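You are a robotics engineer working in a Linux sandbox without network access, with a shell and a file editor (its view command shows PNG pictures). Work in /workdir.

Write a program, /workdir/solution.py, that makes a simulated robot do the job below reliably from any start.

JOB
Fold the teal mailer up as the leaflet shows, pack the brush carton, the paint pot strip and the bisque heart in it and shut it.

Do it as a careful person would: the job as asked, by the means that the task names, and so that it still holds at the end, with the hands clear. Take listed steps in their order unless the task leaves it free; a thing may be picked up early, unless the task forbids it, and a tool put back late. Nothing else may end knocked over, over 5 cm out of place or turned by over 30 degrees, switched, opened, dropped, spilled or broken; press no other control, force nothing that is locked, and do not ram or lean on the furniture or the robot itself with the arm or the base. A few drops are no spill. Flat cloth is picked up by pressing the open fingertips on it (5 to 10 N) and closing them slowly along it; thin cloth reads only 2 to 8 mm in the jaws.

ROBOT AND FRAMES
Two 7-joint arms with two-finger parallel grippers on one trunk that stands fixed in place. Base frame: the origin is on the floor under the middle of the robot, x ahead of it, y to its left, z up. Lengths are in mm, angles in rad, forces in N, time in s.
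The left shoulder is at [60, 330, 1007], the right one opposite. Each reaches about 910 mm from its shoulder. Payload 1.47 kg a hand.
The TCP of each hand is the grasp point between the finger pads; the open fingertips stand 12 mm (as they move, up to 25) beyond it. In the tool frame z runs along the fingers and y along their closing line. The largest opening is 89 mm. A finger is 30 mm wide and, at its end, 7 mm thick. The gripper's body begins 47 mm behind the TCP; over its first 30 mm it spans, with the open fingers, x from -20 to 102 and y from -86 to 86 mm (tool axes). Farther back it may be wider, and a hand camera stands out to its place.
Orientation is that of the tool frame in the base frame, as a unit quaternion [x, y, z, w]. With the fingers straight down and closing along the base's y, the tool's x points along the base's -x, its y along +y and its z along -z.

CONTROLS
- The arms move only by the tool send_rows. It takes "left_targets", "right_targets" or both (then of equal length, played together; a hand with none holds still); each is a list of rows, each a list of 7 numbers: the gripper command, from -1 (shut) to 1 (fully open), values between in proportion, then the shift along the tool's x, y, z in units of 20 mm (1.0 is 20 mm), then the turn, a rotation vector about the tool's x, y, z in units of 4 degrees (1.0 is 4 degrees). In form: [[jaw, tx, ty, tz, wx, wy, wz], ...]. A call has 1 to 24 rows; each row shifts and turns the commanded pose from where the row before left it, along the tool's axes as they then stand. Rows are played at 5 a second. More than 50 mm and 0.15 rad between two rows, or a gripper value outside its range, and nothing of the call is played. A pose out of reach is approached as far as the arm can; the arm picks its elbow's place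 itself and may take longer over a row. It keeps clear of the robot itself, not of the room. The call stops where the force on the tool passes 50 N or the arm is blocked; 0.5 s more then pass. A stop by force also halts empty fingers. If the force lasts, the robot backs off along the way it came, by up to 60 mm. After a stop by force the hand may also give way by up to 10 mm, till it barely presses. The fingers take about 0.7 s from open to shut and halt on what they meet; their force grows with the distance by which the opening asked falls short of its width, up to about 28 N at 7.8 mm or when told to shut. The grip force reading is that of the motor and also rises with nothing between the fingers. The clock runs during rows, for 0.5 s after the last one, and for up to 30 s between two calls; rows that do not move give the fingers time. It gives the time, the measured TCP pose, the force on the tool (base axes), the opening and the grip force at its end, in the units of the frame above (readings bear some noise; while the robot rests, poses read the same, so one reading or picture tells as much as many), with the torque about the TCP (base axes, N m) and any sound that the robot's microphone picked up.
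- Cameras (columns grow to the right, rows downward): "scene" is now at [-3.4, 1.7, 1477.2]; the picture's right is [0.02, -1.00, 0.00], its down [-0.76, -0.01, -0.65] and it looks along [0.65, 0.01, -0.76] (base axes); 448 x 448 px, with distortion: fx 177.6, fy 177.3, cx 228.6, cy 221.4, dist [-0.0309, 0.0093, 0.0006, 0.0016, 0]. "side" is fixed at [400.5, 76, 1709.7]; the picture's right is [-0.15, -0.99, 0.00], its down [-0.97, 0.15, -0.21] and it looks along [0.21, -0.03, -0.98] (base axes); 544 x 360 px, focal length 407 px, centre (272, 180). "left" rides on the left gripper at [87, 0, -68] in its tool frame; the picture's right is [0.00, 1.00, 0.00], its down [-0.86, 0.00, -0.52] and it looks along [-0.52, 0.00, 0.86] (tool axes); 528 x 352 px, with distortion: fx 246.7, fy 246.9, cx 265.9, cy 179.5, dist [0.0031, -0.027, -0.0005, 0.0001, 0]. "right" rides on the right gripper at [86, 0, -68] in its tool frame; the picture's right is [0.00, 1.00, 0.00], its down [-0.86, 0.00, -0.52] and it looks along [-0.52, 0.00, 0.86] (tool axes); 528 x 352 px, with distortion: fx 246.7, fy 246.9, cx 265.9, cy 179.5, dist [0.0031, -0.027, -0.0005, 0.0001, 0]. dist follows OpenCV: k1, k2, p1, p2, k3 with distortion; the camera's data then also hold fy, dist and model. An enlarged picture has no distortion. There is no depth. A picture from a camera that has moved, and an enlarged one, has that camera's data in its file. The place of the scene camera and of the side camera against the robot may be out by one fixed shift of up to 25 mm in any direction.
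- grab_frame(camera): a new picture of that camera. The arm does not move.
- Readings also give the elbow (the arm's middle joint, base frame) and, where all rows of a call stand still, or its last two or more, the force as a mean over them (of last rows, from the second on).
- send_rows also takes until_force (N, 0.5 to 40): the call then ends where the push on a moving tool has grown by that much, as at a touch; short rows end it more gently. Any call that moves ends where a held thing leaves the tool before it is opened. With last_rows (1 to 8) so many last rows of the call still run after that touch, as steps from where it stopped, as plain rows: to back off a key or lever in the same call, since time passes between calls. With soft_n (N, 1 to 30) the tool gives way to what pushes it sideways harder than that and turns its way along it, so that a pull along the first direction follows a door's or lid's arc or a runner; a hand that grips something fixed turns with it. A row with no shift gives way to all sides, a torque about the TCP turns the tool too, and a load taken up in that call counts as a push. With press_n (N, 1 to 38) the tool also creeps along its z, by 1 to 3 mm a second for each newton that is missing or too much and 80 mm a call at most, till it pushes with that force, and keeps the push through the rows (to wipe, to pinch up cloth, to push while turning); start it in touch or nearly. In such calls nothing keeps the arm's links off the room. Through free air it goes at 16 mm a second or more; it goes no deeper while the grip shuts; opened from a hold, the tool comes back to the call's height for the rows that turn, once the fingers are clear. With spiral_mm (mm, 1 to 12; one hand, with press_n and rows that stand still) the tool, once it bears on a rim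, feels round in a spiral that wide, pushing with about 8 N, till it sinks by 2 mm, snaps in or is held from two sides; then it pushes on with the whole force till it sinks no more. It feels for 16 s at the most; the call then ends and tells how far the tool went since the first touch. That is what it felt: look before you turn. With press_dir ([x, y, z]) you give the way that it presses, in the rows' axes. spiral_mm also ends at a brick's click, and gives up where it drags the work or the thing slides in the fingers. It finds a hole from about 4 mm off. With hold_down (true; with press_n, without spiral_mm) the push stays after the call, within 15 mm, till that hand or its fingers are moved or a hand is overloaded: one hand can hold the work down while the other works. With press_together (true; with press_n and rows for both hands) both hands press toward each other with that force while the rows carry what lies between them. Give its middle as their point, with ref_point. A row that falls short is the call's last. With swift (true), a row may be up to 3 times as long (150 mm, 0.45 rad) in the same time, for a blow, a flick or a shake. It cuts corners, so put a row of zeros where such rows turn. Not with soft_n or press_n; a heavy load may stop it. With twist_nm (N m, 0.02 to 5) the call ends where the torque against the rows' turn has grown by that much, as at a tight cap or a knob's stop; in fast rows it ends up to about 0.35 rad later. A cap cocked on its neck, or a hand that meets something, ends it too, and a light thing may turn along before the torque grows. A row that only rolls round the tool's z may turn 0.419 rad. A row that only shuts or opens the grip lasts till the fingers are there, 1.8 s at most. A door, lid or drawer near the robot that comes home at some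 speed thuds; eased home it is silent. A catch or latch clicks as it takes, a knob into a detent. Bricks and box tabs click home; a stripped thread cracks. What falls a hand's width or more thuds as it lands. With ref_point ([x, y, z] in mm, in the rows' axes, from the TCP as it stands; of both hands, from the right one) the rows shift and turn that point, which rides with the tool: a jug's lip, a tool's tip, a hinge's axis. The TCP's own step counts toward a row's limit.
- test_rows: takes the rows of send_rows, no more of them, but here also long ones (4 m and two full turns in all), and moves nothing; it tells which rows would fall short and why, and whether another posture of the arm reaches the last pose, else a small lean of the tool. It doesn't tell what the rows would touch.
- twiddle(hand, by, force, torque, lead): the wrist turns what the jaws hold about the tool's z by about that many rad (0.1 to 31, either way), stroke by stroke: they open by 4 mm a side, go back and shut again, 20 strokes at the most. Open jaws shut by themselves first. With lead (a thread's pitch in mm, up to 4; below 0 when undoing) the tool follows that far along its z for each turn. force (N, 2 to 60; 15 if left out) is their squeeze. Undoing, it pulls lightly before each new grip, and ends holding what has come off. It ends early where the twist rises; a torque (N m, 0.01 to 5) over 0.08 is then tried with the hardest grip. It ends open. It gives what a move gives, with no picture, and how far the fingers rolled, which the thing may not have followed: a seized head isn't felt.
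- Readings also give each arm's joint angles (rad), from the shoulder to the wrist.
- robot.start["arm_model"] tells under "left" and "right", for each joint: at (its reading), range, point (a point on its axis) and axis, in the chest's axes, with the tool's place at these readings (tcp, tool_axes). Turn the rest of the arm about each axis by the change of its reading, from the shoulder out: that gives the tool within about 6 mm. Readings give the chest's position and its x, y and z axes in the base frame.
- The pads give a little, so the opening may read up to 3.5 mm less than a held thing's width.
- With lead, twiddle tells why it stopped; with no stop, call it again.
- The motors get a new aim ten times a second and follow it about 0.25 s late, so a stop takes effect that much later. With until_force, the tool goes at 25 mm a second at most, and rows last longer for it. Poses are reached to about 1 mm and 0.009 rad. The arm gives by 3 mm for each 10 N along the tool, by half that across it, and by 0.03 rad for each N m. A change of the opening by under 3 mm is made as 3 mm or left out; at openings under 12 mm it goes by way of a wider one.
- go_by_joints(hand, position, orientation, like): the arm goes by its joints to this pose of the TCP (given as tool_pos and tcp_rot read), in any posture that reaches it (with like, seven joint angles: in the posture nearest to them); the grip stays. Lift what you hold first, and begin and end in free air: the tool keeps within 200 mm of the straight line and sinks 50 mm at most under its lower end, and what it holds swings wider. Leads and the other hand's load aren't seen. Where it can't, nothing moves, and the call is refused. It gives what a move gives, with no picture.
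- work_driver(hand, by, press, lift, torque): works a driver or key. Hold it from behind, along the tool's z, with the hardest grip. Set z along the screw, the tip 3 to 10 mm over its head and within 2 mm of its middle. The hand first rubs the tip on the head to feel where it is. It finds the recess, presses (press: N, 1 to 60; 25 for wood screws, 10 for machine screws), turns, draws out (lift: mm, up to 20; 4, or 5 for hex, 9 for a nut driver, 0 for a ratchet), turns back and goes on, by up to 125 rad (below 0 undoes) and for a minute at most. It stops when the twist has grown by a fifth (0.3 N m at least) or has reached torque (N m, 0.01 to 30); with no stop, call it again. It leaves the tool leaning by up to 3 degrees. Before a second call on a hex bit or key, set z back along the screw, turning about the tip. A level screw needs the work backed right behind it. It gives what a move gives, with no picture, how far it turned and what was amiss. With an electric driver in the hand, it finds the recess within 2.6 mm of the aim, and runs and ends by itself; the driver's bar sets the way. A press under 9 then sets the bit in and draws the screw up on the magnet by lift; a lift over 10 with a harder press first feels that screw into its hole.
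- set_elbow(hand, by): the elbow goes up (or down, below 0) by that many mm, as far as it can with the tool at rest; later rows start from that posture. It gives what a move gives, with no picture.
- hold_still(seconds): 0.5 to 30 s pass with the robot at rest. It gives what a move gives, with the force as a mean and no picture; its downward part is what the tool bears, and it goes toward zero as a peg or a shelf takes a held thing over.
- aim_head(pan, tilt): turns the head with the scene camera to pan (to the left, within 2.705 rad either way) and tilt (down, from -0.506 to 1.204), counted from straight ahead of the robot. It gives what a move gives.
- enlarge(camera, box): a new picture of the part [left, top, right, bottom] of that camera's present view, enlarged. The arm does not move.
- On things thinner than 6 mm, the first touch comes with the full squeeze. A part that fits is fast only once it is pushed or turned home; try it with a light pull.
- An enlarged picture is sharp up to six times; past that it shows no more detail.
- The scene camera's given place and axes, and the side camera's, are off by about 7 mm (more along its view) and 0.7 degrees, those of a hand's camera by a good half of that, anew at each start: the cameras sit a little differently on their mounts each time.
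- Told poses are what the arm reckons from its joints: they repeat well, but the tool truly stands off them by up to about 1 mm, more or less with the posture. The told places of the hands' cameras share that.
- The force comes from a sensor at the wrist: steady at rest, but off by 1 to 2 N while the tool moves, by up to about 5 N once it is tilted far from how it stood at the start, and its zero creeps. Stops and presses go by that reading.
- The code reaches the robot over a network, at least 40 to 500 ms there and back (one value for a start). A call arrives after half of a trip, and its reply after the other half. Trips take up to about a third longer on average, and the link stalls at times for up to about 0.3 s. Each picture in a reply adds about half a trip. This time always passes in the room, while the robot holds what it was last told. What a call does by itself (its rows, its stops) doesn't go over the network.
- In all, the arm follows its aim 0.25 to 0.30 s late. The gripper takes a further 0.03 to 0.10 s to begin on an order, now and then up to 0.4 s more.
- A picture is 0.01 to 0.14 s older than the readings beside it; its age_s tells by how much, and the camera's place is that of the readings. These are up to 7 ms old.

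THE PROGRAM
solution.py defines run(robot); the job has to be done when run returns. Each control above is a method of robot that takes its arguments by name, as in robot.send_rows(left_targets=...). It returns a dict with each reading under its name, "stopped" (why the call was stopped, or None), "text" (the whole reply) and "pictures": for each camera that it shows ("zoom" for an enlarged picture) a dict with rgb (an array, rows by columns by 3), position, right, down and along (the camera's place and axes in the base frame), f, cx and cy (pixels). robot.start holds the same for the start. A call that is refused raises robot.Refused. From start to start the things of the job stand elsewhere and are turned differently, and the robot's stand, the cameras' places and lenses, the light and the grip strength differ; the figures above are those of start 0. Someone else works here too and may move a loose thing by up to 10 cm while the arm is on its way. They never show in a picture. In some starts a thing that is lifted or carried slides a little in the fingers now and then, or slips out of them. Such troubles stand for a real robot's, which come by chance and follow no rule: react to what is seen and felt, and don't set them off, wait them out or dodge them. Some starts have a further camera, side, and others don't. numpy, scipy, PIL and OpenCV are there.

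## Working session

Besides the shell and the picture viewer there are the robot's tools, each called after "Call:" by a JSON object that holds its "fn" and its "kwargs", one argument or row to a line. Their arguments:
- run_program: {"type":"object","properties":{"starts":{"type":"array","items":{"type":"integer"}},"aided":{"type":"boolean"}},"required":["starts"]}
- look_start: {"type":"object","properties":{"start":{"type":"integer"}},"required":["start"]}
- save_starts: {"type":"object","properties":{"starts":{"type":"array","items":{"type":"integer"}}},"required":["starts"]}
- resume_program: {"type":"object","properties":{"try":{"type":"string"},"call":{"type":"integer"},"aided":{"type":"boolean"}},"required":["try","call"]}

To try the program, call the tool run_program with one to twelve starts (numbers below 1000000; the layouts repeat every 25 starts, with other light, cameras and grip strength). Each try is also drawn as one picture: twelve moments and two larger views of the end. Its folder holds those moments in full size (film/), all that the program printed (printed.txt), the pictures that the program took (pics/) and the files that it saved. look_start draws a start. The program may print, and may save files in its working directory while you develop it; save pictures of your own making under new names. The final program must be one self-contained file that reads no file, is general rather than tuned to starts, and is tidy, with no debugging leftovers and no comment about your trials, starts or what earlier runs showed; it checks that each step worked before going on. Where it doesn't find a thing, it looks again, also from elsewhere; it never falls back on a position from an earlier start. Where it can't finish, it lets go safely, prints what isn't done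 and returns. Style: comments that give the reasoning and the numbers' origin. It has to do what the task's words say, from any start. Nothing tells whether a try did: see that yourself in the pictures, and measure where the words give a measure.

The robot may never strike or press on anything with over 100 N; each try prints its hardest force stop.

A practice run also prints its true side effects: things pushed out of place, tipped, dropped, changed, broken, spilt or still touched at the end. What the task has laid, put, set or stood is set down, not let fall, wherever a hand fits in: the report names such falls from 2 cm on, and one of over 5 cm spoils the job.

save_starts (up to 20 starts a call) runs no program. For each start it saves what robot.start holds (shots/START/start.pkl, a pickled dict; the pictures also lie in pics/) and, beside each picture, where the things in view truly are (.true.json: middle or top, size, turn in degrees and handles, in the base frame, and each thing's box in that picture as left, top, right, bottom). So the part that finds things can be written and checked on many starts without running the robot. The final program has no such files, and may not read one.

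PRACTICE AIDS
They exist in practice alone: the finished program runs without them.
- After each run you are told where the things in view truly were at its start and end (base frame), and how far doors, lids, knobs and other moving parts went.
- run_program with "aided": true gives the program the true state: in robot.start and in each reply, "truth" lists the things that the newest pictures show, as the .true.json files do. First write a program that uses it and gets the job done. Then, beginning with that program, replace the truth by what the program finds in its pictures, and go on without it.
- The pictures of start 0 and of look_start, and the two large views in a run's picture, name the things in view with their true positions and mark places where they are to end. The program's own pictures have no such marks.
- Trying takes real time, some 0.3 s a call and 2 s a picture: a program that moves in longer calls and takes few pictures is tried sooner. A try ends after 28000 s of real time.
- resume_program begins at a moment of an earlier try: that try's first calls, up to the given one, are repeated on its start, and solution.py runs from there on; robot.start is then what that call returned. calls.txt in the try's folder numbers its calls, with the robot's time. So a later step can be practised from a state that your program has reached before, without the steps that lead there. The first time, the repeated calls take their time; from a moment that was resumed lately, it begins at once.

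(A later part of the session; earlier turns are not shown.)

Call:
{"fn": "run_program", "kwargs": {
  "starts": [79,81,89,90,92,78,91,97,93,94,75,86],
  "aided": true
}}

```text
start 79: the program ran to its end; ended at 944 s after 566 calls; force stops 0; side effects: none; picture: runs/059_start79/film.png
truly, at the start (base frame, mm): teal mailer middle [564.0, 56.0, 751.0], turned -118.0 degrees; brush carton middle [616.0, -172.0, 758.0], turned 162.0 degrees; teal mailer inside top [567.0, 54.0, 753.0], turned -118.0 degrees; paint pot strip middle [517.0, 312.0, 758.0], turned 26.0 degrees; bisque heart middle [733.0, -194.0, 758.0], turned -64.0 degrees; teal mailer right inner wall middle [482.0, -99.0, 751.0], turned to -0.0 degrees (shut 90.0, open 0.0); teal mailer right wall top middle [497.0, -71.0, 751.0], turned to -0.0 degrees (shut 90.0, open 0.0); teal mailer right outer wall middle [511.0, -43.0, 751.0], turned to -0.0 degrees (shut 90.0, open 0.0); teal mailer right back ear middle [581.0, -66.0, 751.0], turned to 0.0 degrees (shut 90.0, open 0.0); teal mailer right front ear middle [453.0, 2.0, 751.0], turned to -0.0 degrees (shut 90.0, open 0.0); teal mailer right lid wing middle [650.0, -94.0, 751.0], turned to 0.0 degrees (shut 90.0, open 0.0); teal mailer back wall middle [629.0, 22.0, 751.0], turned to -0.0 degrees (shut 90.0, open 0.0); teal mailer front wall middle [498.0, 90.0, 751.0], turned to 0.0 degrees (shut 90.0, open 0.0); teal mailer left front ear middle [546.0, 178.0, 751.0], turned to -0.0 degrees (shut 90.0, open 0.0); teal mailer lid middle [693.0, -12.0, 751.0], turned to -0.0 degrees (shut 90.0, open 0.0); teal mailer left outer wall middle [616.0, 155.0, 751.0], turned to -0.0 degrees (shut 90.0, open 0.0)
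truly, at the end (base frame, mm): teal mailer middle [571.0, 163.0, 751.0], turned -90.0 degrees; brush carton middle [559.0, 163.0, 761.0], turned -90.0 degrees; teal mailer inside top [575.0, 163.0, 753.0], turned -90.0 degrees; paint pot strip middle [593.0, 162.0, 761.0], turned 90.0 degrees; bisque heart middle [578.0, 163.0, 777.0], turned -180.0 degrees; teal mailer left wall top middle [571.0, 243.0, 809.0], turned to 89.3 degrees (shut 90.0, open 0.0); teal mailer right wall top middle [572.0, 82.0, 808.0], turned to 91.9 degrees (shut 90.0, open 0.0); teal mailer left outer wall middle [571.0, 246.0, 780.0], turned to 89.5 degrees (shut 90.0, open 0.0); teal mailer right outer wall middle [572.0, 79.0, 780.0], turned to 89.5 degrees (shut 90.0, open 0.0); teal mailer left front ear middle [544.0, 243.0, 779.0], turned to 89.4 degrees (shut 90.0, open 0.0); teal mailer right front ear middle [546.0, 82.0, 779.0], turned to 89.3 degrees (shut 90.0, open 0.0); teal mailer left inner wall middle [571.0, 239.0, 781.0], turned to 89.9 degrees (shut 90.0, open 0.0); teal mailer right inner wall middle [572.0, 86.0, 781.0], turned to 87.3 degrees (shut 90.0, open 0.0); teal mailer left lid wing middle [572.0, 234.0, 786.0], turned to 93.0 degrees (shut 90.0, open 0.0); teal mailer right lid wing middle [574.0, 90.0, 786.0], turned to 89.1 degrees (shut 90.0, open 0.0); teal mailer left back ear middle [596.0, 243.0, 778.0], turned to 89.4 degrees (shut 90.0, open 0.0)
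truly, parts that move: teal mailer right inner wall turns from 90 (shut) to 0 (open) degrees: -0 at the start, -0 to 109.5 on the way, 87.3 at the end; teal mailer right wall top turns from 90 (shut) to 0 (open) degrees: -0 at the start, -0 to 91.9 on the way, 91.9 at the end; teal mailer right outer wall turns from 90 (shut) to 0 (open) degrees: -0 at the start, -0.1 to 90.6 on the way, 89.5 at the end; teal mailer right back ear turns from 90 (shut) to 0 (open) degrees: 0 at the start, -25.3 to 172 on the way, 89.4 at the end; teal mailer right front ear turns from 90 (shut) to 0 (open) degrees: -0 at the start, -4.9 to 165.7 on the way, 89.3 at the end; teal mailer right lid wing turns from 90 (shut) to 0 (open) degrees: 0 at the start, 0 to 172 on the way, 89.1 at the end; teal mailer back wall turns from 90 (shut) to 0 (open) degrees: -0 at the start, -0.2 to 145.5 on the way, 91.1 at the end; teal mailer front wall turns from 90 (shut) to 0 (open) degrees: 0 at the start, -2.3 to 137.1 on the way, 89.3 at the end
The mailer is folded, packed and shut.

start 81: the program ran to its end; ended at 80 s after 54 calls; force stops 0; side effects: none; picture: runs/059_start81/film.png
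truly, at the start (base frame, mm): teal mailer middle [576.0, 113.0, 751.0], turned -125.0 degrees; brush carton middle [756.0, -226.0, 758.0], turned 111.0 degrees; teal mailer inside top [579.0, 111.0, 753.0], turned -125.0 degrees; paint pot strip middle [533.0, 317.0, 758.0], turned 97.0 degrees; bisque heart middle [651.0, -131.0, 758.0], turned -107.0 degrees; drying fan plug middle [515.0, -372.0, 865.0], turned 0.0 degrees; teal mailer right inner wall middle [475.0, -29.0, 751.0], turned to -0.0 degrees (shut 90.0, open 0.0); teal mailer right wall top middle [493.0, -4.0, 751.0], turned to -0.0 degrees (shut 90.0, open 0.0); teal mailer front wall middle [516.0, 156.0, 751.0], turned to 0.0 degrees (shut 90.0, open 0.0); teal mailer right outer wall middle [511.0, 22.0, 751.0], turned to -0.0 degrees (shut 90.0, open 0.0); teal mailer right back ear middle [577.0, -10.0, 751.0], turned to 0.0 degrees (shut 90.0, open 0.0); teal mailer left front ear middle [574.0, 236.0, 751.0], turned to -0.0 degrees (shut 90.0, open 0.0); teal mailer right front ear middle [459.0, 74.0, 751.0], turned to -0.0 degrees (shut 90.0, open 0.0); teal mailer right lid wing middle [642.0, -47.0, 751.0], turned to 0.0 degrees (shut 90.0, open 0.0); teal mailer left outer wall middle [641.0, 204.0, 751.0], turned to -0.0 degrees (shut 90.0, open 0.0); teal mailer left wall top middle [659.0, 230.0, 751.0], turned to -0.0 degrees (shut 90.0, open 0.0)
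truly, at the end (base frame, mm): teal mailer middle [576.0, 113.0, 751.0], turned -125.0 degrees; brush carton middle [756.0, -226.0, 758.0], turned 111.0 degrees; teal mailer inside top [579.0, 110.0, 753.0], turned -125.0 degrees; paint pot strip middle [533.0, 317.0, 758.0], turned 97.0 degrees; bisque heart middle [651.0, -131.0, 758.0], turned -107.0 degrees; teal mailer right back ear middle [578.0, -10.0, 752.0], turned to 0.0 degrees (shut 90.0, open 0.0); teal mailer left front ear middle [575.0, 236.0, 752.0], turned to 0.0 degrees (shut 90.0, open 0.0); teal mailer right lid wing middle [642.0, -47.0, 751.0], turned to -0.0 degrees (shut 90.0, open 0.0); teal mailer right inner wall middle [475.0, -30.0, 752.0], turned to -0.0 degrees (shut 90.0, open 0.0); teal mailer right wall top middle [493.0, -5.0, 752.0], turned to -0.0 degrees (shut 90.0, open 0.0); teal mailer right outer wall middle [511.0, 21.0, 752.0], turned to 0.0 degrees (shut 90.0, open 0.0); teal mailer left inner wall middle [677.0, 255.0, 752.0], turned to -0.0 degrees (shut 90.0, open 0.0); teal mailer left wall top middle [659.0, 230.0, 752.0], turned to -0.0 degrees (shut 90.0, open 0.0); teal mailer left outer wall middle [641.0, 204.0, 752.0], turned to 0.0 degrees (shut 90.0, open 0.0); drying fan plug middle [515.0, -372.0, 865.0], turned 0.0 degrees; teal mailer front wall middle [516.0, 155.0, 752.0], turned to 0.0 degrees (shut 90.0, open 0.0)
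truly, parts that move: teal mailer right inner wall turns from 90 (shut) to 0 (open) degrees: -0 at the start, -0 to -0 on the way, -0 at the end; teal mailer right wall top turns from 90 (shut) to 0 (open) degrees: -0 at the start, -0 to -0 on the way, -0 at the end; teal mailer front wall turns from 90 (shut) to 0 (open) degrees: 0 at the start, 0 to 0 on the way, 0 at the end; teal mailer right outer wall turns from 90 (shut) to 0 (open) degrees: -0 at the start, -0 to -0 on the way, 0 at the end; teal mailer right back ear turns from 90 (shut) to 0 (open) degrees: 0 at the start, 0 to 0 on the way, 0 at the end; teal mailer left front ear turns from 90 (shut) to 0 (open) degrees: -0 at the start, -0 to -0 on the way, 0 at the end; teal mailer right front ear turns from 90 (shut) to 0 (open) degrees: -0 at the start, -0 to -0 on the way, 0 at the end; teal mailer right lid wing turns from 90 (shut) to 0 (open) degrees: 0 at the start, 0 to 0 on the way, -0 at the end
  starting over, as there is no way to set the brush carton aside
  starting over, as there is no way to set the brush carton aside
  starting over, as there is no way to set the brush carton aside
  starting over, as there is no way to set the brush carton aside
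  starting over, as there is no way to set the brush carton aside
  starting over, as there is no way to set the brush carton aside
Not done: make room for the work; lift the back wall; fold the back wall up; lift the front wall; fold the front wall up; fold the left front ear in; fold the l

start 89: the program ran to its end; ended at 1166 s after 604 calls; force stops 0; side effects: none; picture: runs/059_start89/film.png
truly, at the start (base frame, mm): teal mailer middle [601.0, 33.0, 751.0], turned -65.0 degrees; brush carton middle [701.0, -282.0, 758.0], turned -93.0 degrees; teal mailer inside top [605.0, 35.0, 753.0], turned -65.0 degrees; paint pot strip middle [633.0, 297.0, 758.0], turned 5.0 degrees; bisque heart middle [573.0, -199.0, 758.0], turned 149.0 degrees; teal mailer right front ear middle [577.0, -87.0, 751.0], turned to -0.0 degrees (shut 90.0, open 0.0); teal mailer left inner wall middle [529.0, 192.0, 751.0], turned to -0.0 degrees (shut 90.0, open 0.0); teal mailer left wall top middle [541.0, 164.0, 751.0], turned to -0.0 degrees (shut 90.0, open 0.0); teal mailer front wall middle [534.0, 2.0, 751.0], turned to 0.0 degrees (shut 90.0, open 0.0); teal mailer left front ear middle [494.0, 93.0, 751.0], turned to -0.0 degrees (shut 90.0, open 0.0); teal mailer left outer wall middle [555.0, 135.0, 751.0], turned to -0.0 degrees (shut 90.0, open 0.0); teal mailer right wall top middle [661.0, -98.0, 751.0], turned to -0.0 degrees (shut 90.0, open 0.0); teal mailer right outer wall middle [648.0, -69.0, 751.0], turned to -0.0 degrees (shut 90.0, open 0.0); teal mailer right inner wall middle [674.0, -126.0, 751.0], turned to -0.0 degrees (shut 90.0, open 0.0); teal mailer left back ear middle [626.0, 154.0, 751.0], turned to 0.0 degrees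 (shut 90.0, open 0.0); teal mailer right back ear middle [709.0, -27.0, 751.0], turned to 0.0 degrees (shut 90.0, open 0.0)
truly, at the end (base frame, mm): teal mailer middle [576.0, 115.0, 751.0], turned -91.0 degrees; brush carton middle [564.0, 114.0, 761.0], turned -92.0 degrees; teal mailer inside top [580.0, 115.0, 753.0], turned -91.0 degrees; paint pot strip middle [598.0, 113.0, 761.0], turned 89.0 degrees; bisque heart middle [582.0, 115.0, 777.0], turned 178.0 degrees; teal mailer left wall top middle [577.0, 196.0, 808.0], turned to 90.6 degrees (shut 90.0, open 0.0); teal mailer right wall top middle [575.0, 35.0, 808.0], turned to 92.3 degrees (shut 90.0, open 0.0); teal mailer left outer wall middle [577.0, 199.0, 780.0], turned to 89.5 degrees (shut 90.0, open 0.0); teal mailer right outer wall middle [575.0, 32.0, 780.0], turned to 89.5 degrees (shut 90.0, open 0.0); teal mailer left front ear middle [551.0, 196.0, 779.0], turned to 89.4 degrees (shut 90.0, open 0.0); teal mailer right front ear middle [548.0, 36.0, 779.0], turned to 89.3 degrees (shut 90.0, open 0.0); teal mailer left inner wall middle [577.0, 192.0, 781.0], turned to 88.6 degrees (shut 90.0, open 0.0); teal mailer right inner wall middle [575.0, 39.0, 781.0], turned to 87.0 degrees (shut 90.0, open 0.0); teal mailer right lid wing middle [577.0, 43.0, 786.0], turned to 89.1 degrees (shut 90.0, open 0.0); teal mailer left lid wing middle [578.0, 185.0, 786.0], turned to 96.1 degrees (shut 90.0, open 0.0); teal mailer right back ear middle [600.0, 35.0, 778.0], turned to 89.4 degrees (shut 90.0, open 0.0)
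truly, parts that move: teal mailer right front ear turns from 90 (shut) to 0 (open) degrees: -0 at the start, -7.1 to 164.6 on the way, 89.3 at the end; teal mailer left inner wall turns from 90 (shut) to 0 (open) degrees: -0 at the start, -0 to 109.2 on the way, 88.6 at the end; teal mailer left wall top turns from 90 (shut) to 0 (open) degrees: -0 at the start, -0 to 99.2 on the way, 90.6 at the end; teal mailer front wall turns from 90 (shut) to 0 (open) degrees: 0 at the start, -1.9 to 138.1 on the way, 89.3 at the end; teal mailer left front ear turns from 90 (shut) to 0 (open) degrees: -0 at the start, -7.1 to 165.4 on the way, 89.4 at the end; teal mailer left outer wall turns from 90 (shut) to 0 (open) degrees: -0 at the start, -0 to 90.6 on the way, 89.5 at the end; teal mailer right wall top turns from 90 (shut) to 0 (open) degrees: -0 at the start, -0 to 92.3 on the way, 92.3 at the end; teal mailer right outer wall turns from 90 (shut) to 0 (open) degrees: -0 at the start, -0 to 90.6 on the way, 89.5 at the end
The mailer is folded, packed and shut.

start 90: the program ran to its end; ended at 883 s after 570 calls; force stops 0; side effects: none; picture: runs/059_start90/film.png
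truly, at the start (base frame, mm): teal mailer middle [605.0, 111.0, 751.0], turned -78.0 degrees; brush carton middle [594.0, -202.0, 758.0], turned -14.0 degrees; teal mailer inside top [609.0, 111.0, 753.0], turned -78.0 degrees; paint pot strip middle [501.0, 338.0, 758.0], turned -97.0 degrees; bisque heart middle [772.0, -183.0, 758.0], turned -36.0 degrees; drying fan plug middle [515.0, -372.0, 865.0], turned 0.0 degrees; teal mailer left front ear middle [513.0, 192.0, 751.0], turned to -0.0 degrees (shut 90.0, open 0.0); teal mailer right front ear middle [555.0, -2.0, 751.0], turned to -0.0 degrees (shut 90.0, open 0.0); teal mailer front wall middle [533.0, 95.0, 751.0], turned to 0.0 degrees (shut 90.0, open 0.0); teal mailer left outer wall middle [581.0, 220.0, 751.0], turned to -0.0 degrees (shut 90.0, open 0.0); teal mailer left wall top middle [574.0, 251.0, 751.0], turned to -0.0 degrees (shut 90.0, open 0.0); teal mailer left inner wall middle [568.0, 281.0, 751.0], turned to -0.0 degrees (shut 90.0, open 0.0); teal mailer right inner wall middle [642.0, -60.0, 751.0], turned to -0.0 degrees (shut 90.0, open 0.0); teal mailer right wall top middle [635.0, -30.0, 751.0], turned to -0.0 degrees (shut 90.0, open 0.0); teal mailer right outer wall middle [628.0, 1.0, 751.0], turned to -0.0 degrees (shut 90.0, open 0.0); teal mailer left back ear middle [654.0, 223.0, 751.0], turned to 0.0 degrees (shut 90.0, open 0.0)
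truly, at the end (base frame, mm): teal mailer middle [577.0, 171.0, 751.0], turned -88.0 degrees; brush carton middle [566.0, 171.0, 761.0], turned 91.0 degrees; teal mailer inside top [581.0, 171.0, 753.0], turned -88.0 degrees; paint pot strip middle [599.0, 173.0, 761.0], turned -89.0 degrees; bisque heart middle [583.0, 171.0, 777.0], turned 2.0 degrees; teal mailer left wall top middle [574.0, 251.0, 808.0], turned to 91.3 degrees (shut 90.0, open 0.0); teal mailer right wall top middle [580.0, 91.0, 808.0], turned to 91.9 degrees (shut 90.0, open 0.0); teal mailer left outer wall middle [574.0, 254.0, 780.0], turned to 89.5 degrees (shut 90.0, open 0.0); teal mailer right outer wall middle [580.0, 87.0, 780.0], turned to 89.5 degrees (shut 90.0, open 0.0); teal mailer left front ear middle [548.0, 250.0, 779.0], turned to 89.4 degrees (shut 90.0, open 0.0); teal mailer right front ear middle [554.0, 90.0, 779.0], turned to 89.4 degrees (shut 90.0, open 0.0); teal mailer left inner wall middle [574.0, 247.0, 781.0], turned to 87.9 degrees (shut 90.0, open 0.0); teal mailer left lid wing middle [576.0, 241.0, 786.0], turned to 94.1 degrees (shut 90.0, open 0.0); teal mailer left back ear middle [600.0, 252.0, 778.0], turned to 89.4 degrees (shut 90.0, open 0.0); teal mailer right inner wall middle [580.0, 94.0, 781.0], turned to 87.3 degrees (shut 90.0, open 0.0); teal mailer right lid wing middle [581.0, 99.0, 786.0], turned to 89.1 degrees (shut 90.0, open 0.0)
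truly, parts that move: teal mailer left front ear turns from 90 (shut) to 0 (open) degrees: -0 at the start, -5.2 to 165.8 on the way, 89.4 at the end; teal mailer right front ear turns from 90 (shut) to 0 (open) degrees: -0 at the start, -5.2 to 167.7 on the way, 89.4 at the end; teal mailer front wall turns from 90 (shut) to 0 (open) degrees: 0 at the start, -2.3 to 137.3 on the way, 89.2 at the end; teal mailer left outer wall turns from 90 (shut) to 0 (open) degrees: -0 at the start, -1.5 to 90.5 on the way, 89.5 at the end; teal mailer left wall top turns from 90 (shut) to 0 (open) degrees: -0 at the start, -0 to 98.8 on the way, 91.3 at the end; teal mailer left inner wall turns from 90 (shut) to 0 (open) degrees: -0 at the start, -0 to 108.4 on the way, 87.9 at the end; teal mailer right inner wall turns from 90 (shut) to 0 (open) degrees: -0 at the start, -0 to 110.4 on the way, 87.3 at the end; teal mailer right wall top turns from 90 (shut) to 0 (open) degrees: -0 at the start, -0 to 91.9 on the way, 91.9 at the end
The mailer is folded, packed and shut.

start 92: the program ran to its end; ended at 1067 s after 562 calls; force stops 0; side effects: none; picture: runs/059_start92/film.png
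truly, at the start (base frame, mm): teal mailer middle [537.0, 80.0, 751.0], turned -122.0 degrees; brush carton middle [701.0, -199.0, 758.0], turned 163.0 degrees; teal mailer inside top [541.0, 78.0, 753.0], turned -122.0 degrees; paint pot strip middle [534.0, 282.0, 758.0], turned 57.0 degrees; bisque heart middle [501.0, -205.0, 758.0], turned -78.0 degrees; drying fan plug middle [515.0, -372.0, 865.0], turned 0.0 degrees; teal mailer front wall middle [475.0, 120.0, 751.0], turned to 0.0 degrees (shut 90.0, open 0.0); teal mailer left front ear middle [530.0, 203.0, 751.0], turned to -0.0 degrees (shut 90.0, open 0.0); teal mailer right front ear middle [423.0, 35.0, 751.0], turned to -0.0 degrees (shut 90.0, open 0.0); teal mailer left outer wall middle [597.0, 175.0, 751.0], turned to -0.0 degrees (shut 90.0, open 0.0); teal mailer right inner wall middle [444.0, -68.0, 751.0], turned to -0.0 degrees (shut 90.0, open 0.0); teal mailer right outer wall middle [477.0, -14.0, 751.0], turned to -0.0 degrees (shut 90.0, open 0.0); teal mailer left wall top middle [615.0, 201.0, 751.0], turned to -0.0 degrees (shut 90.0, open 0.0); teal mailer right wall top middle [460.0, -41.0, 751.0], turned to -0.0 degrees (shut 90.0, open 0.0); teal mailer back wall middle [600.0, 40.0, 751.0], turned to -0.0 degrees (shut 90.0, open 0.0); teal mailer left inner wall middle [631.0, 228.0, 751.0], turned to -0.0 degrees (shut 90.0, open 0.0)
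truly, at the end (base frame, mm): teal mailer middle [577.0, 161.0, 751.0], turned -90.0 degrees; brush carton middle [565.0, 158.0, 761.0], turned 90.0 degrees; teal mailer inside top [581.0, 161.0, 753.0], turned -90.0 degrees; paint pot strip middle [599.0, 159.0, 761.0], turned 89.0 degrees; bisque heart middle [583.0, 159.0, 777.0], turned 0.0 degrees; teal mailer left wall top middle [577.0, 241.0, 808.0], turned to 90.5 degrees (shut 90.0, open 0.0); teal mailer right wall top middle [576.0, 81.0, 808.0], turned to 92.5 degrees (shut 90.0, open 0.0); teal mailer left outer wall middle [577.0, 244.0, 780.0], turned to 89.5 degrees (shut 90.0, open 0.0); teal mailer right outer wall middle [576.0, 77.0, 780.0], turned to 89.5 degrees (shut 90.0, open 0.0); teal mailer left front ear middle [551.0, 241.0, 779.0], turned to 89.4 degrees (shut 90.0, open 0.0); teal mailer left inner wall middle [577.0, 237.0, 781.0], turned to 88.8 degrees (shut 90.0, open 0.0); teal mailer right front ear middle [550.0, 81.0, 779.0], turned to 89.4 degrees (shut 90.0, open 0.0); teal mailer left lid wing middle [579.0, 231.0, 786.0], turned to 95.7 degrees (shut 90.0, open 0.0); teal mailer right inner wall middle [577.0, 84.0, 781.0], turned to 86.8 degrees (shut 90.0, open 0.0); teal mailer right lid wing middle [578.0, 88.0, 786.0], turned to 89.0 degrees (shut 90.0, open 0.0); teal mailer left back ear middle [603.0, 241.0, 778.0], turned to 89.4 degrees (shut 90.0, open 0.0)
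truly, parts that move: teal mailer front wall turns from 90 (shut) to 0 (open) degrees: 0 at the start, -2.4 to 137 on the way, 89.2 at the end; teal mailer left front ear turns from 90 (shut) to 0 (open) degrees: -0 at the start, -4.8 to 168.6 on the way, 89.4 at the end; teal mailer right front ear turns from 90 (shut) to 0 (open) degrees: -0 at the start, -4.8 to 165.3 on the way, 89.4 at the end; teal mailer left outer wall turns from 90 (shut) to 0 (open) degrees: -0 at the start, -0 to 90.6 on the way, 89.5 at the end; teal mailer right inner wall turns from 90 (shut) to 0 (open) degrees: -0 at the start, -0 to 110.2 on the way, 86.8 at the end; teal mailer right outer wall turns from 90 (shut) to 0 (open) degrees: -0 at the start, -0 to 90.6 on the way, 89.5 at the end; teal mailer left wall top turns from 90 (shut) to 0 (open) degrees: -0 at the start, -0 to 98.7 on the way, 90.5 at the end; teal mailer right wall top turns from 90 (shut) to 0 (open) degrees: -0 at the start, -0 to 92.5 on the way, 92.5 at the end
The mailer is folded, packed and shut.

start 78: the program ran to its end; ended at 1001 s after 615 calls; force stops 1, the hardest at 50 N; side effects: none; picture: runs/059_start78/film.png
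truly, at the start (base frame, mm): teal mailer middle [505.0, 60.0, 751.0], turned -92.0 degrees; brush carton middle [744.0, -162.0, 758.0], turned -123.0 degrees; teal mailer inside top [509.0, 60.0, 753.0], turned -92.0 degrees; paint pot strip middle [551.0, 357.0, 758.0], turned 63.0 degrees; bisque heart middle [542.0, -198.0, 758.0], turned 140.0 degrees; drying fan plug middle [515.0, -322.0, 865.0], turned 0.0 degrees; teal mailer right inner wall middle [498.0, -115.0, 751.0], turned to -0.0 degrees (shut 90.0, open 0.0); teal mailer right wall top middle [499.0, -84.0, 751.0], turned to -0.0 degrees (shut 90.0, open 0.0); teal mailer right front ear middle [429.0, -36.0, 751.0], turned to -0.0 degrees (shut 90.0, open 0.0); teal mailer right outer wall middle [501.0, -52.0, 751.0], turned to -0.0 degrees (shut 90.0, open 0.0); teal mailer left inner wall middle [512.0, 235.0, 751.0], turned to -0.0 degrees (shut 90.0, open 0.0); teal mailer right back ear middle [573.0, -42.0, 751.0], turned to 0.0 degrees (shut 90.0, open 0.0); teal mailer left wall top middle [510.0, 204.0, 751.0], turned to -0.0 degrees (shut 90.0, open 0.0); teal mailer left front ear middle [436.0, 162.0, 751.0], turned to -0.0 degrees (shut 90.0, open 0.0); teal mailer left outer wall middle [509.0, 172.0, 751.0], turned to -0.0 degrees (shut 90.0, open 0.0); drying fan cord middle [538.0, -420.0, 765.0]
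truly, at the end (base frame, mm): teal mailer middle [574.0, 211.0, 751.0], turned -89.0 degrees; brush carton middle [560.0, 212.0, 761.0], turned -90.0 degrees; teal mailer inside top [578.0, 211.0, 753.0], turned -89.0 degrees; paint pot strip middle [596.0, 210.0, 761.0], turned 90.0 degrees; bisque heart middle [579.0, 212.0, 777.0], turned -88.0 degrees; teal mailer left wall top middle [573.0, 291.0, 809.0], turned to 88.0 degrees (shut 90.0, open 0.0); teal mailer right wall top middle [575.0, 131.0, 808.0], turned to 92.4 degrees (shut 90.0, open 0.0); teal mailer left outer wall middle [572.0, 294.0, 780.0], turned to 89.5 degrees (shut 90.0, open 0.0); teal mailer right outer wall middle [575.0, 127.0, 780.0], turned to 89.5 degrees (shut 90.0, open 0.0); teal mailer left front ear middle [546.0, 291.0, 779.0], turned to 89.4 degrees (shut 90.0, open 0.0); teal mailer right front ear middle [549.0, 130.0, 779.0], turned to 89.4 degrees (shut 90.0, open 0.0); teal mailer left inner wall middle [573.0, 287.0, 781.0], turned to 91.3 degrees (shut 90.0, open 0.0); teal mailer left lid wing middle [574.0, 281.0, 786.0], turned to 94.4 degrees (shut 90.0, open 0.0); teal mailer right inner wall middle [575.0, 135.0, 781.0], turned to 86.8 degrees (shut 90.0, open 0.0); teal mailer left back ear middle [598.0, 291.0, 778.0], turned to 89.4 degrees (shut 90.0, open 0.0); teal mailer right lid wing middle [577.0, 139.0, 786.0], turned to 89.1 degrees (shut 90.0, open 0.0)
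truly, parts that move: teal mailer right inner wall turns from 90 (shut) to 0 (open) degrees: -0 at the start, -0 to 104.8 on the way, 86.8 at the end; teal mailer right wall top turns from 90 (shut) to 0 (open) degrees: -0 at the start, -0 to 92.4 on the way, 92.4 at the end; teal mailer right front ear turns from 90 (shut) to 0 (open) degrees: -0 at the start, -5.3 to 169.1 on the way, 89.4 at the end; teal mailer right outer wall turns from 90 (shut) to 0 (open) degrees: -0 at the start, -0.1 to 90.7 on the way, 89.5 at the end; teal mailer left inner wall turns from 90 (shut) to 0 (open) degrees: -0 at the start, -0 to 109 on the way, 91.3 at the end; teal mailer right back ear turns from 90 (shut) to 0 (open) degrees: 0 at the start, -22.3 to 172 on the way, 89.4 at the end; teal mailer left wall top turns from 90 (shut) to 0 (open) degrees: -0 at the start, -0 to 98.5 on the way, 88 at the end; teal mailer left front ear turns from 90 (shut) to 0 (open) degrees: -0 at the start, -5.3 to 169.7 on the way, 89.4 at the end
  starting over, as stopped in row 5 (right hand): the force on the tool passed its limit at 50 N (the readings are from after the stop); the commanded pose is 
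The mailer is folded, packed and shut.

start 91: the program ran to its end; ended at 1202 s after 640 calls; force stops 0; side effects: none; picture: runs/059_start91/film.png
truly, at the start (base frame, mm): teal mailer middle [559.0, 62.0, 751.0], turned -66.0 degrees; brush carton middle [769.0, -75.0, 758.0], turned -33.0 degrees; teal mailer inside top [562.0, 64.0, 753.0], turned -66.0 degrees; paint pot strip middle [772.0, 377.0, 758.0], turned -123.0 degrees; bisque heart middle [511.0, -119.0, 758.0], turned 33.0 degrees; drying fan plug middle [515.0, -322.0, 865.0], turned 0.0 degrees; teal mailer right front ear middle [533.0, -58.0, 751.0], turned to -0.0 degrees (shut 90.0, open 0.0); teal mailer left inner wall middle [487.0, 222.0, 751.0], turned to -0.0 degrees (shut 90.0, open 0.0); teal mailer left wall top middle [500.0, 194.0, 751.0], turned to -0.0 degrees (shut 90.0, open 0.0); teal mailer front wall middle [491.0, 32.0, 751.0], turned to 0.0 degrees (shut 90.0, open 0.0); teal mailer right wall top middle [617.0, -69.0, 751.0], turned to -0.0 degrees (shut 90.0, open 0.0); teal mailer right outer wall middle [604.0, -40.0, 751.0], turned to -0.0 degrees (shut 90.0, open 0.0); teal mailer right inner wall middle [630.0, -98.0, 751.0], turned to -0.0 degrees (shut 90.0, open 0.0); teal mailer left front ear middle [452.0, 124.0, 751.0], turned to -0.0 degrees (shut 90.0, open 0.0); teal mailer left outer wall middle [513.0, 164.0, 751.0], turned to -0.0 degrees (shut 90.0, open 0.0); teal mailer left back ear middle [584.0, 183.0, 751.0], turned to 0.0 degrees (shut 90.0, open 0.0)
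truly, at the end (base frame, mm): teal mailer middle [578.0, 215.0, 751.0], turned -90.0 degrees; brush carton middle [567.0, 214.0, 761.0], turned -90.0 degrees; teal mailer inside top [582.0, 215.0, 753.0], turned -90.0 degrees; paint pot strip middle [602.0, 215.0, 761.0], turned -89.0 degrees; bisque heart middle [584.0, 215.0, 777.0], turned -179.0 degrees; teal mailer left wall top middle [578.0, 295.0, 809.0], turned to 89.4 degrees (shut 90.0, open 0.0); teal mailer right wall top middle [579.0, 134.0, 808.0], turned to 92.3 degrees (shut 90.0, open 0.0); teal mailer left outer wall middle [578.0, 298.0, 780.0], turned to 89.5 degrees (shut 90.0, open 0.0); teal mailer left front ear middle [552.0, 295.0, 779.0], turned to 89.4 degrees (shut 90.0, open 0.0); teal mailer left inner wall middle [578.0, 291.0, 781.0], turned to 89.9 degrees (shut 90.0, open 0.0); teal mailer right outer wall middle [579.0, 131.0, 780.0], turned to 89.5 degrees (shut 90.0, open 0.0); teal mailer left lid wing middle [580.0, 285.0, 786.0], turned to 95.7 degrees (shut 90.0, open 0.0); teal mailer right front ear middle [553.0, 134.0, 779.0], turned to 89.4 degrees (shut 90.0, open 0.0); teal mailer left back ear middle [603.0, 295.0, 778.0], turned to 89.4 degrees (shut 90.0, open 0.0); teal mailer right inner wall middle [579.0, 138.0, 781.0], turned to 87.0 degrees (shut 90.0, open 0.0); teal mailer right lid wing middle [581.0, 142.0, 786.0], turned to 89.1 degrees (shut 90.0, open 0.0)
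truly, parts that move: teal mailer right front ear turns from 90 (shut) to 0 (open) degrees: -0 at the start, -5 to 165 on the way, 89.4 at the end; teal mailer left inner wall turns from 90 (shut) to 0 (open) degrees: -0 at the start, -0 to 109.7 on the way, 89.9 at the end; teal mailer left wall top turns from 90 (shut) to 0 (open) degrees: -0 at the start, -0 to 99 on the way, 89.4 at the end; teal mailer front wall turns from 90 (shut) to 0 (open) degrees: 0 at the start, -2.1 to 137.1 on the way, 89.2 at the end; teal mailer right wall top turns from 90 (shut) to 0 (open) degrees: -0 at the start, -0 to 92.3 on the way, 92.3 at the end; teal mailer right outer wall turns from 90 (shut) to 0 (open) degrees: -0 at the start, -0 to 90.6 on the way, 89.5 at the end; teal mailer right inner wall turns from 90 (shut) to 0 (open) degrees: -0 at the start, -0 to 109.6 on the way, 87 at the end; teal mailer left front ear turns from 90 (shut) to 0 (open) degrees: -0 at the start, -5 to 165.3 on the way, 89.4 at the end
The mailer is folded, packed and shut.

start 97: the program ran to its end; ended at 486 s after 215 calls; force stops 0; side effects: none; picture: runs/059_start97/film.png
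truly, at the start (base frame, mm): teal mailer middle [601.0, 207.0, 751.0], turned 156.0 degrees; brush carton middle [721.0, -85.0, 758.0], turned -24.0 degrees; teal mailer inside top [600.0, 203.0, 753.0], turned 156.0 degrees; paint pot strip middle [568.0, 405.0, 758.0], turned -124.0 degrees; bisque heart middle [538.0, -160.0, 758.0], turned 169.0 degrees; teal mailer right inner wall middle [441.0, 278.0, 751.0], turned to -0.0 degrees (shut 90.0, open 0.0); teal mailer tuck flap middle [514.0, 10.0, 751.0], turned to -0.0 degrees (shut 90.0, open 0.0); teal mailer right wall top middle [470.0, 265.0, 751.0], turned to -0.0 degrees (shut 90.0, open 0.0); teal mailer right lid wing middle [458.0, 111.0, 751.0], turned to 0.0 degrees (shut 90.0, open 0.0); teal mailer right outer wall middle [499.0, 252.0, 751.0], turned to -0.0 degrees (shut 90.0, open 0.0); teal mailer lid middle [542.0, 73.0, 751.0], turned to -0.0 degrees (shut 90.0, open 0.0); teal mailer right back ear middle [481.0, 181.0, 751.0], turned to 0.0 degrees (shut 90.0, open 0.0); teal mailer right front ear middle [540.0, 313.0, 751.0], turned to -0.0 degrees (shut 90.0, open 0.0); drying fan plug middle [515.0, -322.0, 865.0], turned 0.0 degrees; teal mailer left lid wing middle [627.0, 36.0, 751.0], turned to 0.0 degrees (shut 90.0, open 0.0); teal mailer back wall middle [571.0, 139.0, 751.0], turned to -0.0 degrees (shut 90.0, open 0.0)
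truly, at the end (base frame, mm): teal mailer middle [145.0, 248.0, 82.0], turned -164.0 degrees; brush carton middle [721.0, -85.0, 758.0], turned -24.0 degrees; paint pot strip middle [653.0, -168.0, 758.0], turned -90.0 degrees; bisque heart middle [538.0, -160.0, 758.0], turned 169.0 degrees; drying fan plug middle [515.0, -322.0, 865.0], turned 0.0 degrees; teal mailer leaflet middle [918.0, 132.0, 883.0], turned -83.0 degrees; drying fan cord middle [538.0, -420.0, 765.0]
truly, parts that move: teal mailer right inner wall turns from 90 (shut) to 0 (open) degrees: -0 at the start, -0 to -0 on the way, -0 at the end; teal mailer tuck flap turns from 90 (shut) to 0 (open) degrees: -0 at the start, -0 to 0.2 on the way, 0.1 at the end; teal mailer right wall top turns from 90 (shut) to 0 (open) degrees: -0 at the start, -0 to 0.1 on the way, 0 at the end; teal mailer right lid wing turns from 90 (shut) to 0 (open) degrees: 0 at the start, -0.1 to 0.2 on the way, -0.1 at the end; teal mailer right outer wall turns from 90 (shut) to 0 (open) degrees: -0 at the start, -0 to 0.5 on the way, 0 at the end; teal mailer lid turns from 90 (shut) to 0 (open) degrees: -0 at the start, -0 to 27.6 on the way, 11.3 at the end; teal mailer right back ear turns from 90 (shut) to 0 (open) degrees: 0 at the start, -0.1 to 0.3 on the way, 0 at the end; teal mailer right front ear turns from 90 (shut) to 0 (open) degrees: -0 at the start, -0 to 0.1 on the way, 0.1 at the end
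  starting over, as the left hand fell 123 mm short
  starting over, as the right hand fell 354 mm short
  starting over, as the right hand fell 337 mm short
  starting over, as the right hand fell 361 mm short
  starting over, as the right hand fell 366 mm short
Not done: fold the left front ear in; fold the left back ear in; fold the right front ear in; fold the right back ear in; roll the right wall over; roll the lef

start 93: the program ran to its end; ended at 1142 s after 612 calls; force stops 0; side effects: none; picture: runs/059_start93/film.png
truly, at the start (base frame, mm): teal mailer middle [592.0, -118.0, 751.0], turned -110.0 degrees; brush carton middle [717.0, -356.0, 758.0], turned 10.0 degrees; teal mailer inside top [595.0, -119.0, 753.0], turned -110.0 degrees; paint pot strip middle [689.0, 220.0, 758.0], turned -102.0 degrees; bisque heart middle [622.0, -328.0, 758.0], turned -72.0 degrees; teal mailer right inner wall middle [532.0, -282.0, 751.0], turned to -0.0 degrees (shut 90.0, open 0.0); teal mailer right wall top middle [542.0, -253.0, 751.0], turned to -0.0 degrees (shut 90.0, open 0.0); teal mailer right outer wall middle [553.0, -223.0, 751.0], turned to -0.0 degrees (shut 90.0, open 0.0); teal mailer right front ear middle [489.0, -187.0, 751.0], turned to -0.0 degrees (shut 90.0, open 0.0); teal mailer right back ear middle [626.0, -236.0, 751.0], turned to 0.0 degrees (shut 90.0, open 0.0); teal mailer right lid wing middle [697.0, -255.0, 751.0], turned to 0.0 degrees (shut 90.0, open 0.0); teal mailer left front ear middle [558.0, 0.0, 751.0], turned to -0.0 degrees (shut 90.0, open 0.0); teal mailer front wall middle [522.0, -93.0, 751.0], turned to 0.0 degrees (shut 90.0, open 0.0); teal mailer back wall middle [661.0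, -143.0, 751.0], turned to -0.0 degrees (shut 90.0, open 0.0); drying fan cord middle [538.0, -620.0, 765.0]; teal mailer left inner wall middle [651.0, 46.0, 751.0], turned to -0.0 degrees (shut 90.0, open 0.0)
truly, at the end (base frame, mm): teal mailer middle [573.0, 91.0, 751.0], turned -90.0 degrees; brush carton middle [557.0, 91.0, 761.0], turned -91.0 degrees; paint pot strip middle [595.0, 89.0, 761.0], turned 90.0 degrees; bisque heart middle [577.0, 90.0, 777.0], turned 180.0 degrees; teal mailer left wall top middle [573.0, 172.0, 808.0], turned to 91.5 degrees (shut 90.0, open 0.0); teal mailer right wall top middle [573.0, 11.0, 808.0], turned to 91.9 degrees (shut 90.0, open 0.0); teal mailer left outer wall middle [573.0, 175.0, 780.0], turned to 89.5 degrees (shut 90.0, open 0.0); teal mailer left front ear middle [547.0, 172.0, 779.0], turned to 89.4 degrees (shut 90.0, open 0.0); teal mailer right outer wall middle [573.0, 8.0, 780.0], turned to 89.5 degrees (shut 90.0, open 0.0); teal mailer left inner wall middle [573.0, 168.0, 781.0], turned to 87.8 degrees (shut 90.0, open 0.0); teal mailer right front ear middle [546.0, 11.0, 779.0], turned to 89.3 degrees (shut 90.0, open 0.0); teal mailer left lid wing middle [575.0, 162.0, 786.0], turned to 94.8 degrees (shut 90.0, open 0.0); teal mailer left back ear middle [598.0, 172.0, 778.0], turned to 89.4 degrees (shut 90.0, open 0.0); teal mailer right inner wall middle [573.0, 15.0, 781.0], turned to 87.4 degrees (shut 90.0, open 0.0); teal mailer right lid wing middle [574.0, 19.0, 786.0], turned to 89.0 degrees (shut 90.0, open 0.0); teal mailer right back ear middle [598.0, 11.0, 778.0], turned to 89.4 degrees (shut 90.0, open 0.0)
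truly, parts that move: teal mailer right inner wall turns from 90 (shut) to 0 (open) degrees: -0 at the start, -0 to 109.3 on the way, 87.4 at the end; teal mailer right wall top turns from 90 (shut) to 0 (open) degrees: -0 at the start, -0 to 91.9 on the way, 91.9 at the end; teal mailer right outer wall turns from 90 (shut) to 0 (open) degrees: -0 at the start, -0 to 90.6 on the way, 89.5 at the end; teal mailer right front ear turns from 90 (shut) to 0 (open) degrees: -0 at the start, -5.8 to 165.9 on the way, 89.3 at the end; teal mailer right back ear turns from 90 (shut) to 0 (open) degrees: 0 at the start, -23.6 to 172 on the way, 89.4 at the end; teal mailer right lid wing turns from 90 (shut) to 0 (open) degrees: 0 at the start, 0 to 172 on the way, 89 at the end; teal mailer left front ear turns from 90 (shut) to 0 (open) degrees: -0 at the start, -5.8 to 170.8 on the way, 89.4 at the end; teal mailer front wall turns from 90 (shut) to 0 (open) degrees: 0 at the start, -2.1 to 137.5 on the way, 89.2 at the end
The mailer is folded, packed and shut.

start 94: the program ran to its end; ended at 1027 s after 643 calls; force stops 0; side effects: none; picture: runs/059_start94/film.png
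truly, at the start (base frame, mm): teal mailer middle [589.0, -40.0, 751.0], turned -91.0 degrees; brush carton middle [675.0, -283.0, 758.0], turned -85.0 degrees; teal mailer inside top [593.0, -40.0, 753.0], turned -91.0 degrees; paint pot strip middle [577.0, 242.0, 758.0], turned 51.0 degrees; bisque heart middle [831.0, -280.0, 758.0], turned 168.0 degrees; teal mailer left inner wall middle [592.0, 135.0, 751.0], turned to -0.0 degrees (shut 90.0, open 0.0); teal mailer left wall top middle [591.0, 104.0, 751.0], turned to -0.0 degrees (shut 90.0, open 0.0); teal mailer left front ear middle [518.0, 61.0, 751.0], turned to -0.0 degrees (shut 90.0, open 0.0); teal mailer left outer wall middle [591.0, 72.0, 751.0], turned to -0.0 degrees (shut 90.0, open 0.0); teal mailer left back ear middle [663.0, 58.0, 751.0], turned to 0.0 degrees (shut 90.0, open 0.0); teal mailer right front ear middle [515.0, -138.0, 751.0], turned to -0.0 degrees (shut 90.0, open 0.0); teal mailer front wall middle [515.0, -39.0, 751.0], turned to 0.0 degrees (shut 90.0, open 0.0); teal mailer right wall top middle [586.0, -184.0, 751.0], turned to -0.0 degrees (shut 90.0, open 0.0); teal mailer right inner wall middle [586.0, -215.0, 751.0], turned to -0.0 degrees (shut 90.0, open 0.0); teal mailer right outer wall middle [587.0, -152.0, 751.0], turned to -0.0 degrees (shut 90.0, open 0.0); teal mailer left lid wing middle [736.0, 50.0, 751.0], turned to 0.0 degrees (shut 90.0, open 0.0)
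truly, at the end (base frame, mm): teal mailer middle [597.0, 92.0, 751.0], turned -90.0 degrees; brush carton middle [584.0, 91.0, 761.0], turned -91.0 degrees; teal mailer inside top [601.0, 92.0, 753.0], turned -90.0 degrees; paint pot strip middle [620.0, 91.0, 761.0], turned -89.0 degrees; bisque heart middle [605.0, 92.0, 777.0], turned 89.0 degrees; teal mailer left wall top middle [597.0, 173.0, 809.0], turned to 85.3 degrees (shut 90.0, open 0.0); teal mailer right wall top middle [597.0, 12.0, 808.0], turned to 92.2 degrees (shut 90.0, open 0.0); teal mailer left outer wall middle [597.0, 176.0, 780.0], turned to 89.5 degrees (shut 90.0, open 0.0); teal mailer right outer wall middle [597.0, 9.0, 780.0], turned to 89.5 degrees (shut 90.0, open 0.0); teal mailer left front ear middle [571.0, 173.0, 779.0], turned to 89.4 degrees (shut 90.0, open 0.0); teal mailer right front ear middle [570.0, 12.0, 779.0], turned to 89.3 degrees (shut 90.0, open 0.0); teal mailer left inner wall middle [597.0, 169.0, 781.0], turned to 94.0 degrees (shut 90.0, open 0.0); teal mailer right inner wall middle [597.0, 16.0, 781.0], turned to 87.1 degrees (shut 90.0, open 0.0); teal mailer left lid wing middle [599.0, 163.0, 786.0], turned to 92.6 degrees (shut 90.0, open 0.0); teal mailer right lid wing middle [599.0, 20.0, 786.0], turned to 89.0 degrees (shut 90.0, open 0.0); teal mailer left back ear middle [623.0, 172.0, 778.0], turned to 89.4 degrees (shut 90.0, open 0.0)
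truly, parts that move: teal mailer left inner wall turns from 90 (shut) to 0 (open) degrees: -0 at the start, -0 to 109.3 on the way, 94 at the end; teal mailer left wall top turns from 90 (shut) to 0 (open) degrees: -0 at the start, -0 to 98.7 on the way, 85.3 at the end; teal mailer left front ear turns from 90 (shut) to 0 (open) degrees: -0 at the start, -5 to 166.3 on the way, 89.4 at the end; teal mailer left outer wall turns from 90 (shut) to 0 (open) degrees: -0 at the start, -1.7 to 90.6 on the way, 89.5 at the end; teal mailer left back ear turns from 90 (shut) to 0 (open) degrees: 0 at the start, -20.5 to 172 on the way, 89.4 at the end; teal mailer right front ear turns from 90 (shut) to 0 (open) degrees: -0 at the start, -5 to 164.9 on the way, 89.3 at the end; teal mailer front wall turns from 90 (shut) to 0 (open) degrees: 0 at the start, -1.8 to 137.1 on the way, 89.2 at the end; teal mailer right wall top turns from 90 (shut) to 0 (open) degrees: -0 at the start, -0 to 92.2 on the way, 92.2 at the end
  starting over, as the fingers don't get round the bisque heart
The mailer is folded, packed and shut.

start 75: the program ran to its end; ended at 994 s after 619 calls; force stops 0; side effects: none; picture: runs/059_start75/film.png
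truly, at the start (base frame, mm): teal mailer middle [628.0, 79.0, 752.0], turned -111.0 degrees; brush carton middle [520.0, -159.0, 758.0], turned -104.0 degrees; teal mailer inside top [632.0, 78.0, 753.0], turned -111.0 degrees; paint pot strip middle [764.0, 312.0, 758.0], turned 158.0 degrees; bisque heart middle [699.0, -155.0, 758.0], turned 151.0 degrees; drying fan plug middle [565.0, -372.0, 865.0], turned 0.0 degrees; teal mailer right inner wall middle [566.0, -84.0, 752.0], turned to -0.0 degrees (shut 90.0, open 0.0); teal mailer right wall top middle [577.0, -55.0, 752.0], turned to -0.0 degrees (shut 90.0, open 0.0); teal mailer right front ear middle [525.0, 12.0, 751.0], turned to 0.0 degrees (shut 90.0, open 0.0); teal mailer right outer wall middle [589.0, -26.0, 752.0], turned to 0.0 degrees (shut 90.0, open 0.0); teal mailer front wall middle [560.0, 105.0, 751.0], turned to 0.0 degrees (shut 90.0, open 0.0); teal mailer left front ear middle [596.0, 198.0, 751.0], turned to -0.0 degrees (shut 90.0, open 0.0); teal mailer right back ear middle [661.0, -40.0, 752.0], turned to 0.0 degrees (shut 90.0, open 0.0); teal mailer left outer wall middle [668.0, 184.0, 752.0], turned to 0.0 degrees (shut 90.0, open 0.0); teal mailer left wall top middle [680.0, 214.0, 752.0], turned to 0.0 degrees (shut 90.0, open 0.0); teal mailer left inner wall middle [690.0, 242.0, 752.0], turned to 0.0 degrees (shut 90.0, open 0.0)
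truly, at the end (base frame, mm): teal mailer middle [595.0, 167.0, 751.0], turned -89.0 degrees; brush carton middle [582.0, 153.0, 761.0], turned 91.0 degrees; teal mailer inside top [599.0, 167.0, 753.0], turned -89.0 degrees; paint pot strip middle [618.0, 166.0, 761.0], turned -89.0 degrees; bisque heart middle [601.0, 167.0, 777.0], turned -179.0 degrees; teal mailer left wall top middle [594.0, 247.0, 809.0], turned to 89.0 degrees (shut 90.0, open 0.0); teal mailer right wall top middle [596.0, 87.0, 808.0], turned to 92.1 degrees (shut 90.0, open 0.0); teal mailer left outer wall middle [594.0, 251.0, 780.0], turned to 89.5 degrees (shut 90.0, open 0.0); teal mailer left front ear middle [567.0, 247.0, 779.0], turned to 89.4 degrees (shut 90.0, open 0.0); teal mailer right outer wall middle [596.0, 84.0, 780.0], turned to 89.5 degrees (shut 90.0, open 0.0); teal mailer left inner wall middle [594.0, 243.0, 781.0], turned to 90.3 degrees (shut 90.0, open 0.0); teal mailer right front ear middle [570.0, 86.0, 779.0], turned to 89.4 degrees (shut 90.0, open 0.0); teal mailer left lid wing middle [596.0, 238.0, 786.0], turned to 92.7 degrees (shut 90.0, open 0.0); teal mailer left back ear middle [619.0, 248.0, 778.0], turned to 89.4 degrees (shut 90.0, open 0.0); teal mailer right inner wall middle [596.0, 91.0, 781.0], turned to 87.2 degrees (shut 90.0, open 0.0); teal mailer right lid wing middle [598.0, 95.0, 786.0], turned to 89.1 degrees (shut 90.0, open 0.0)
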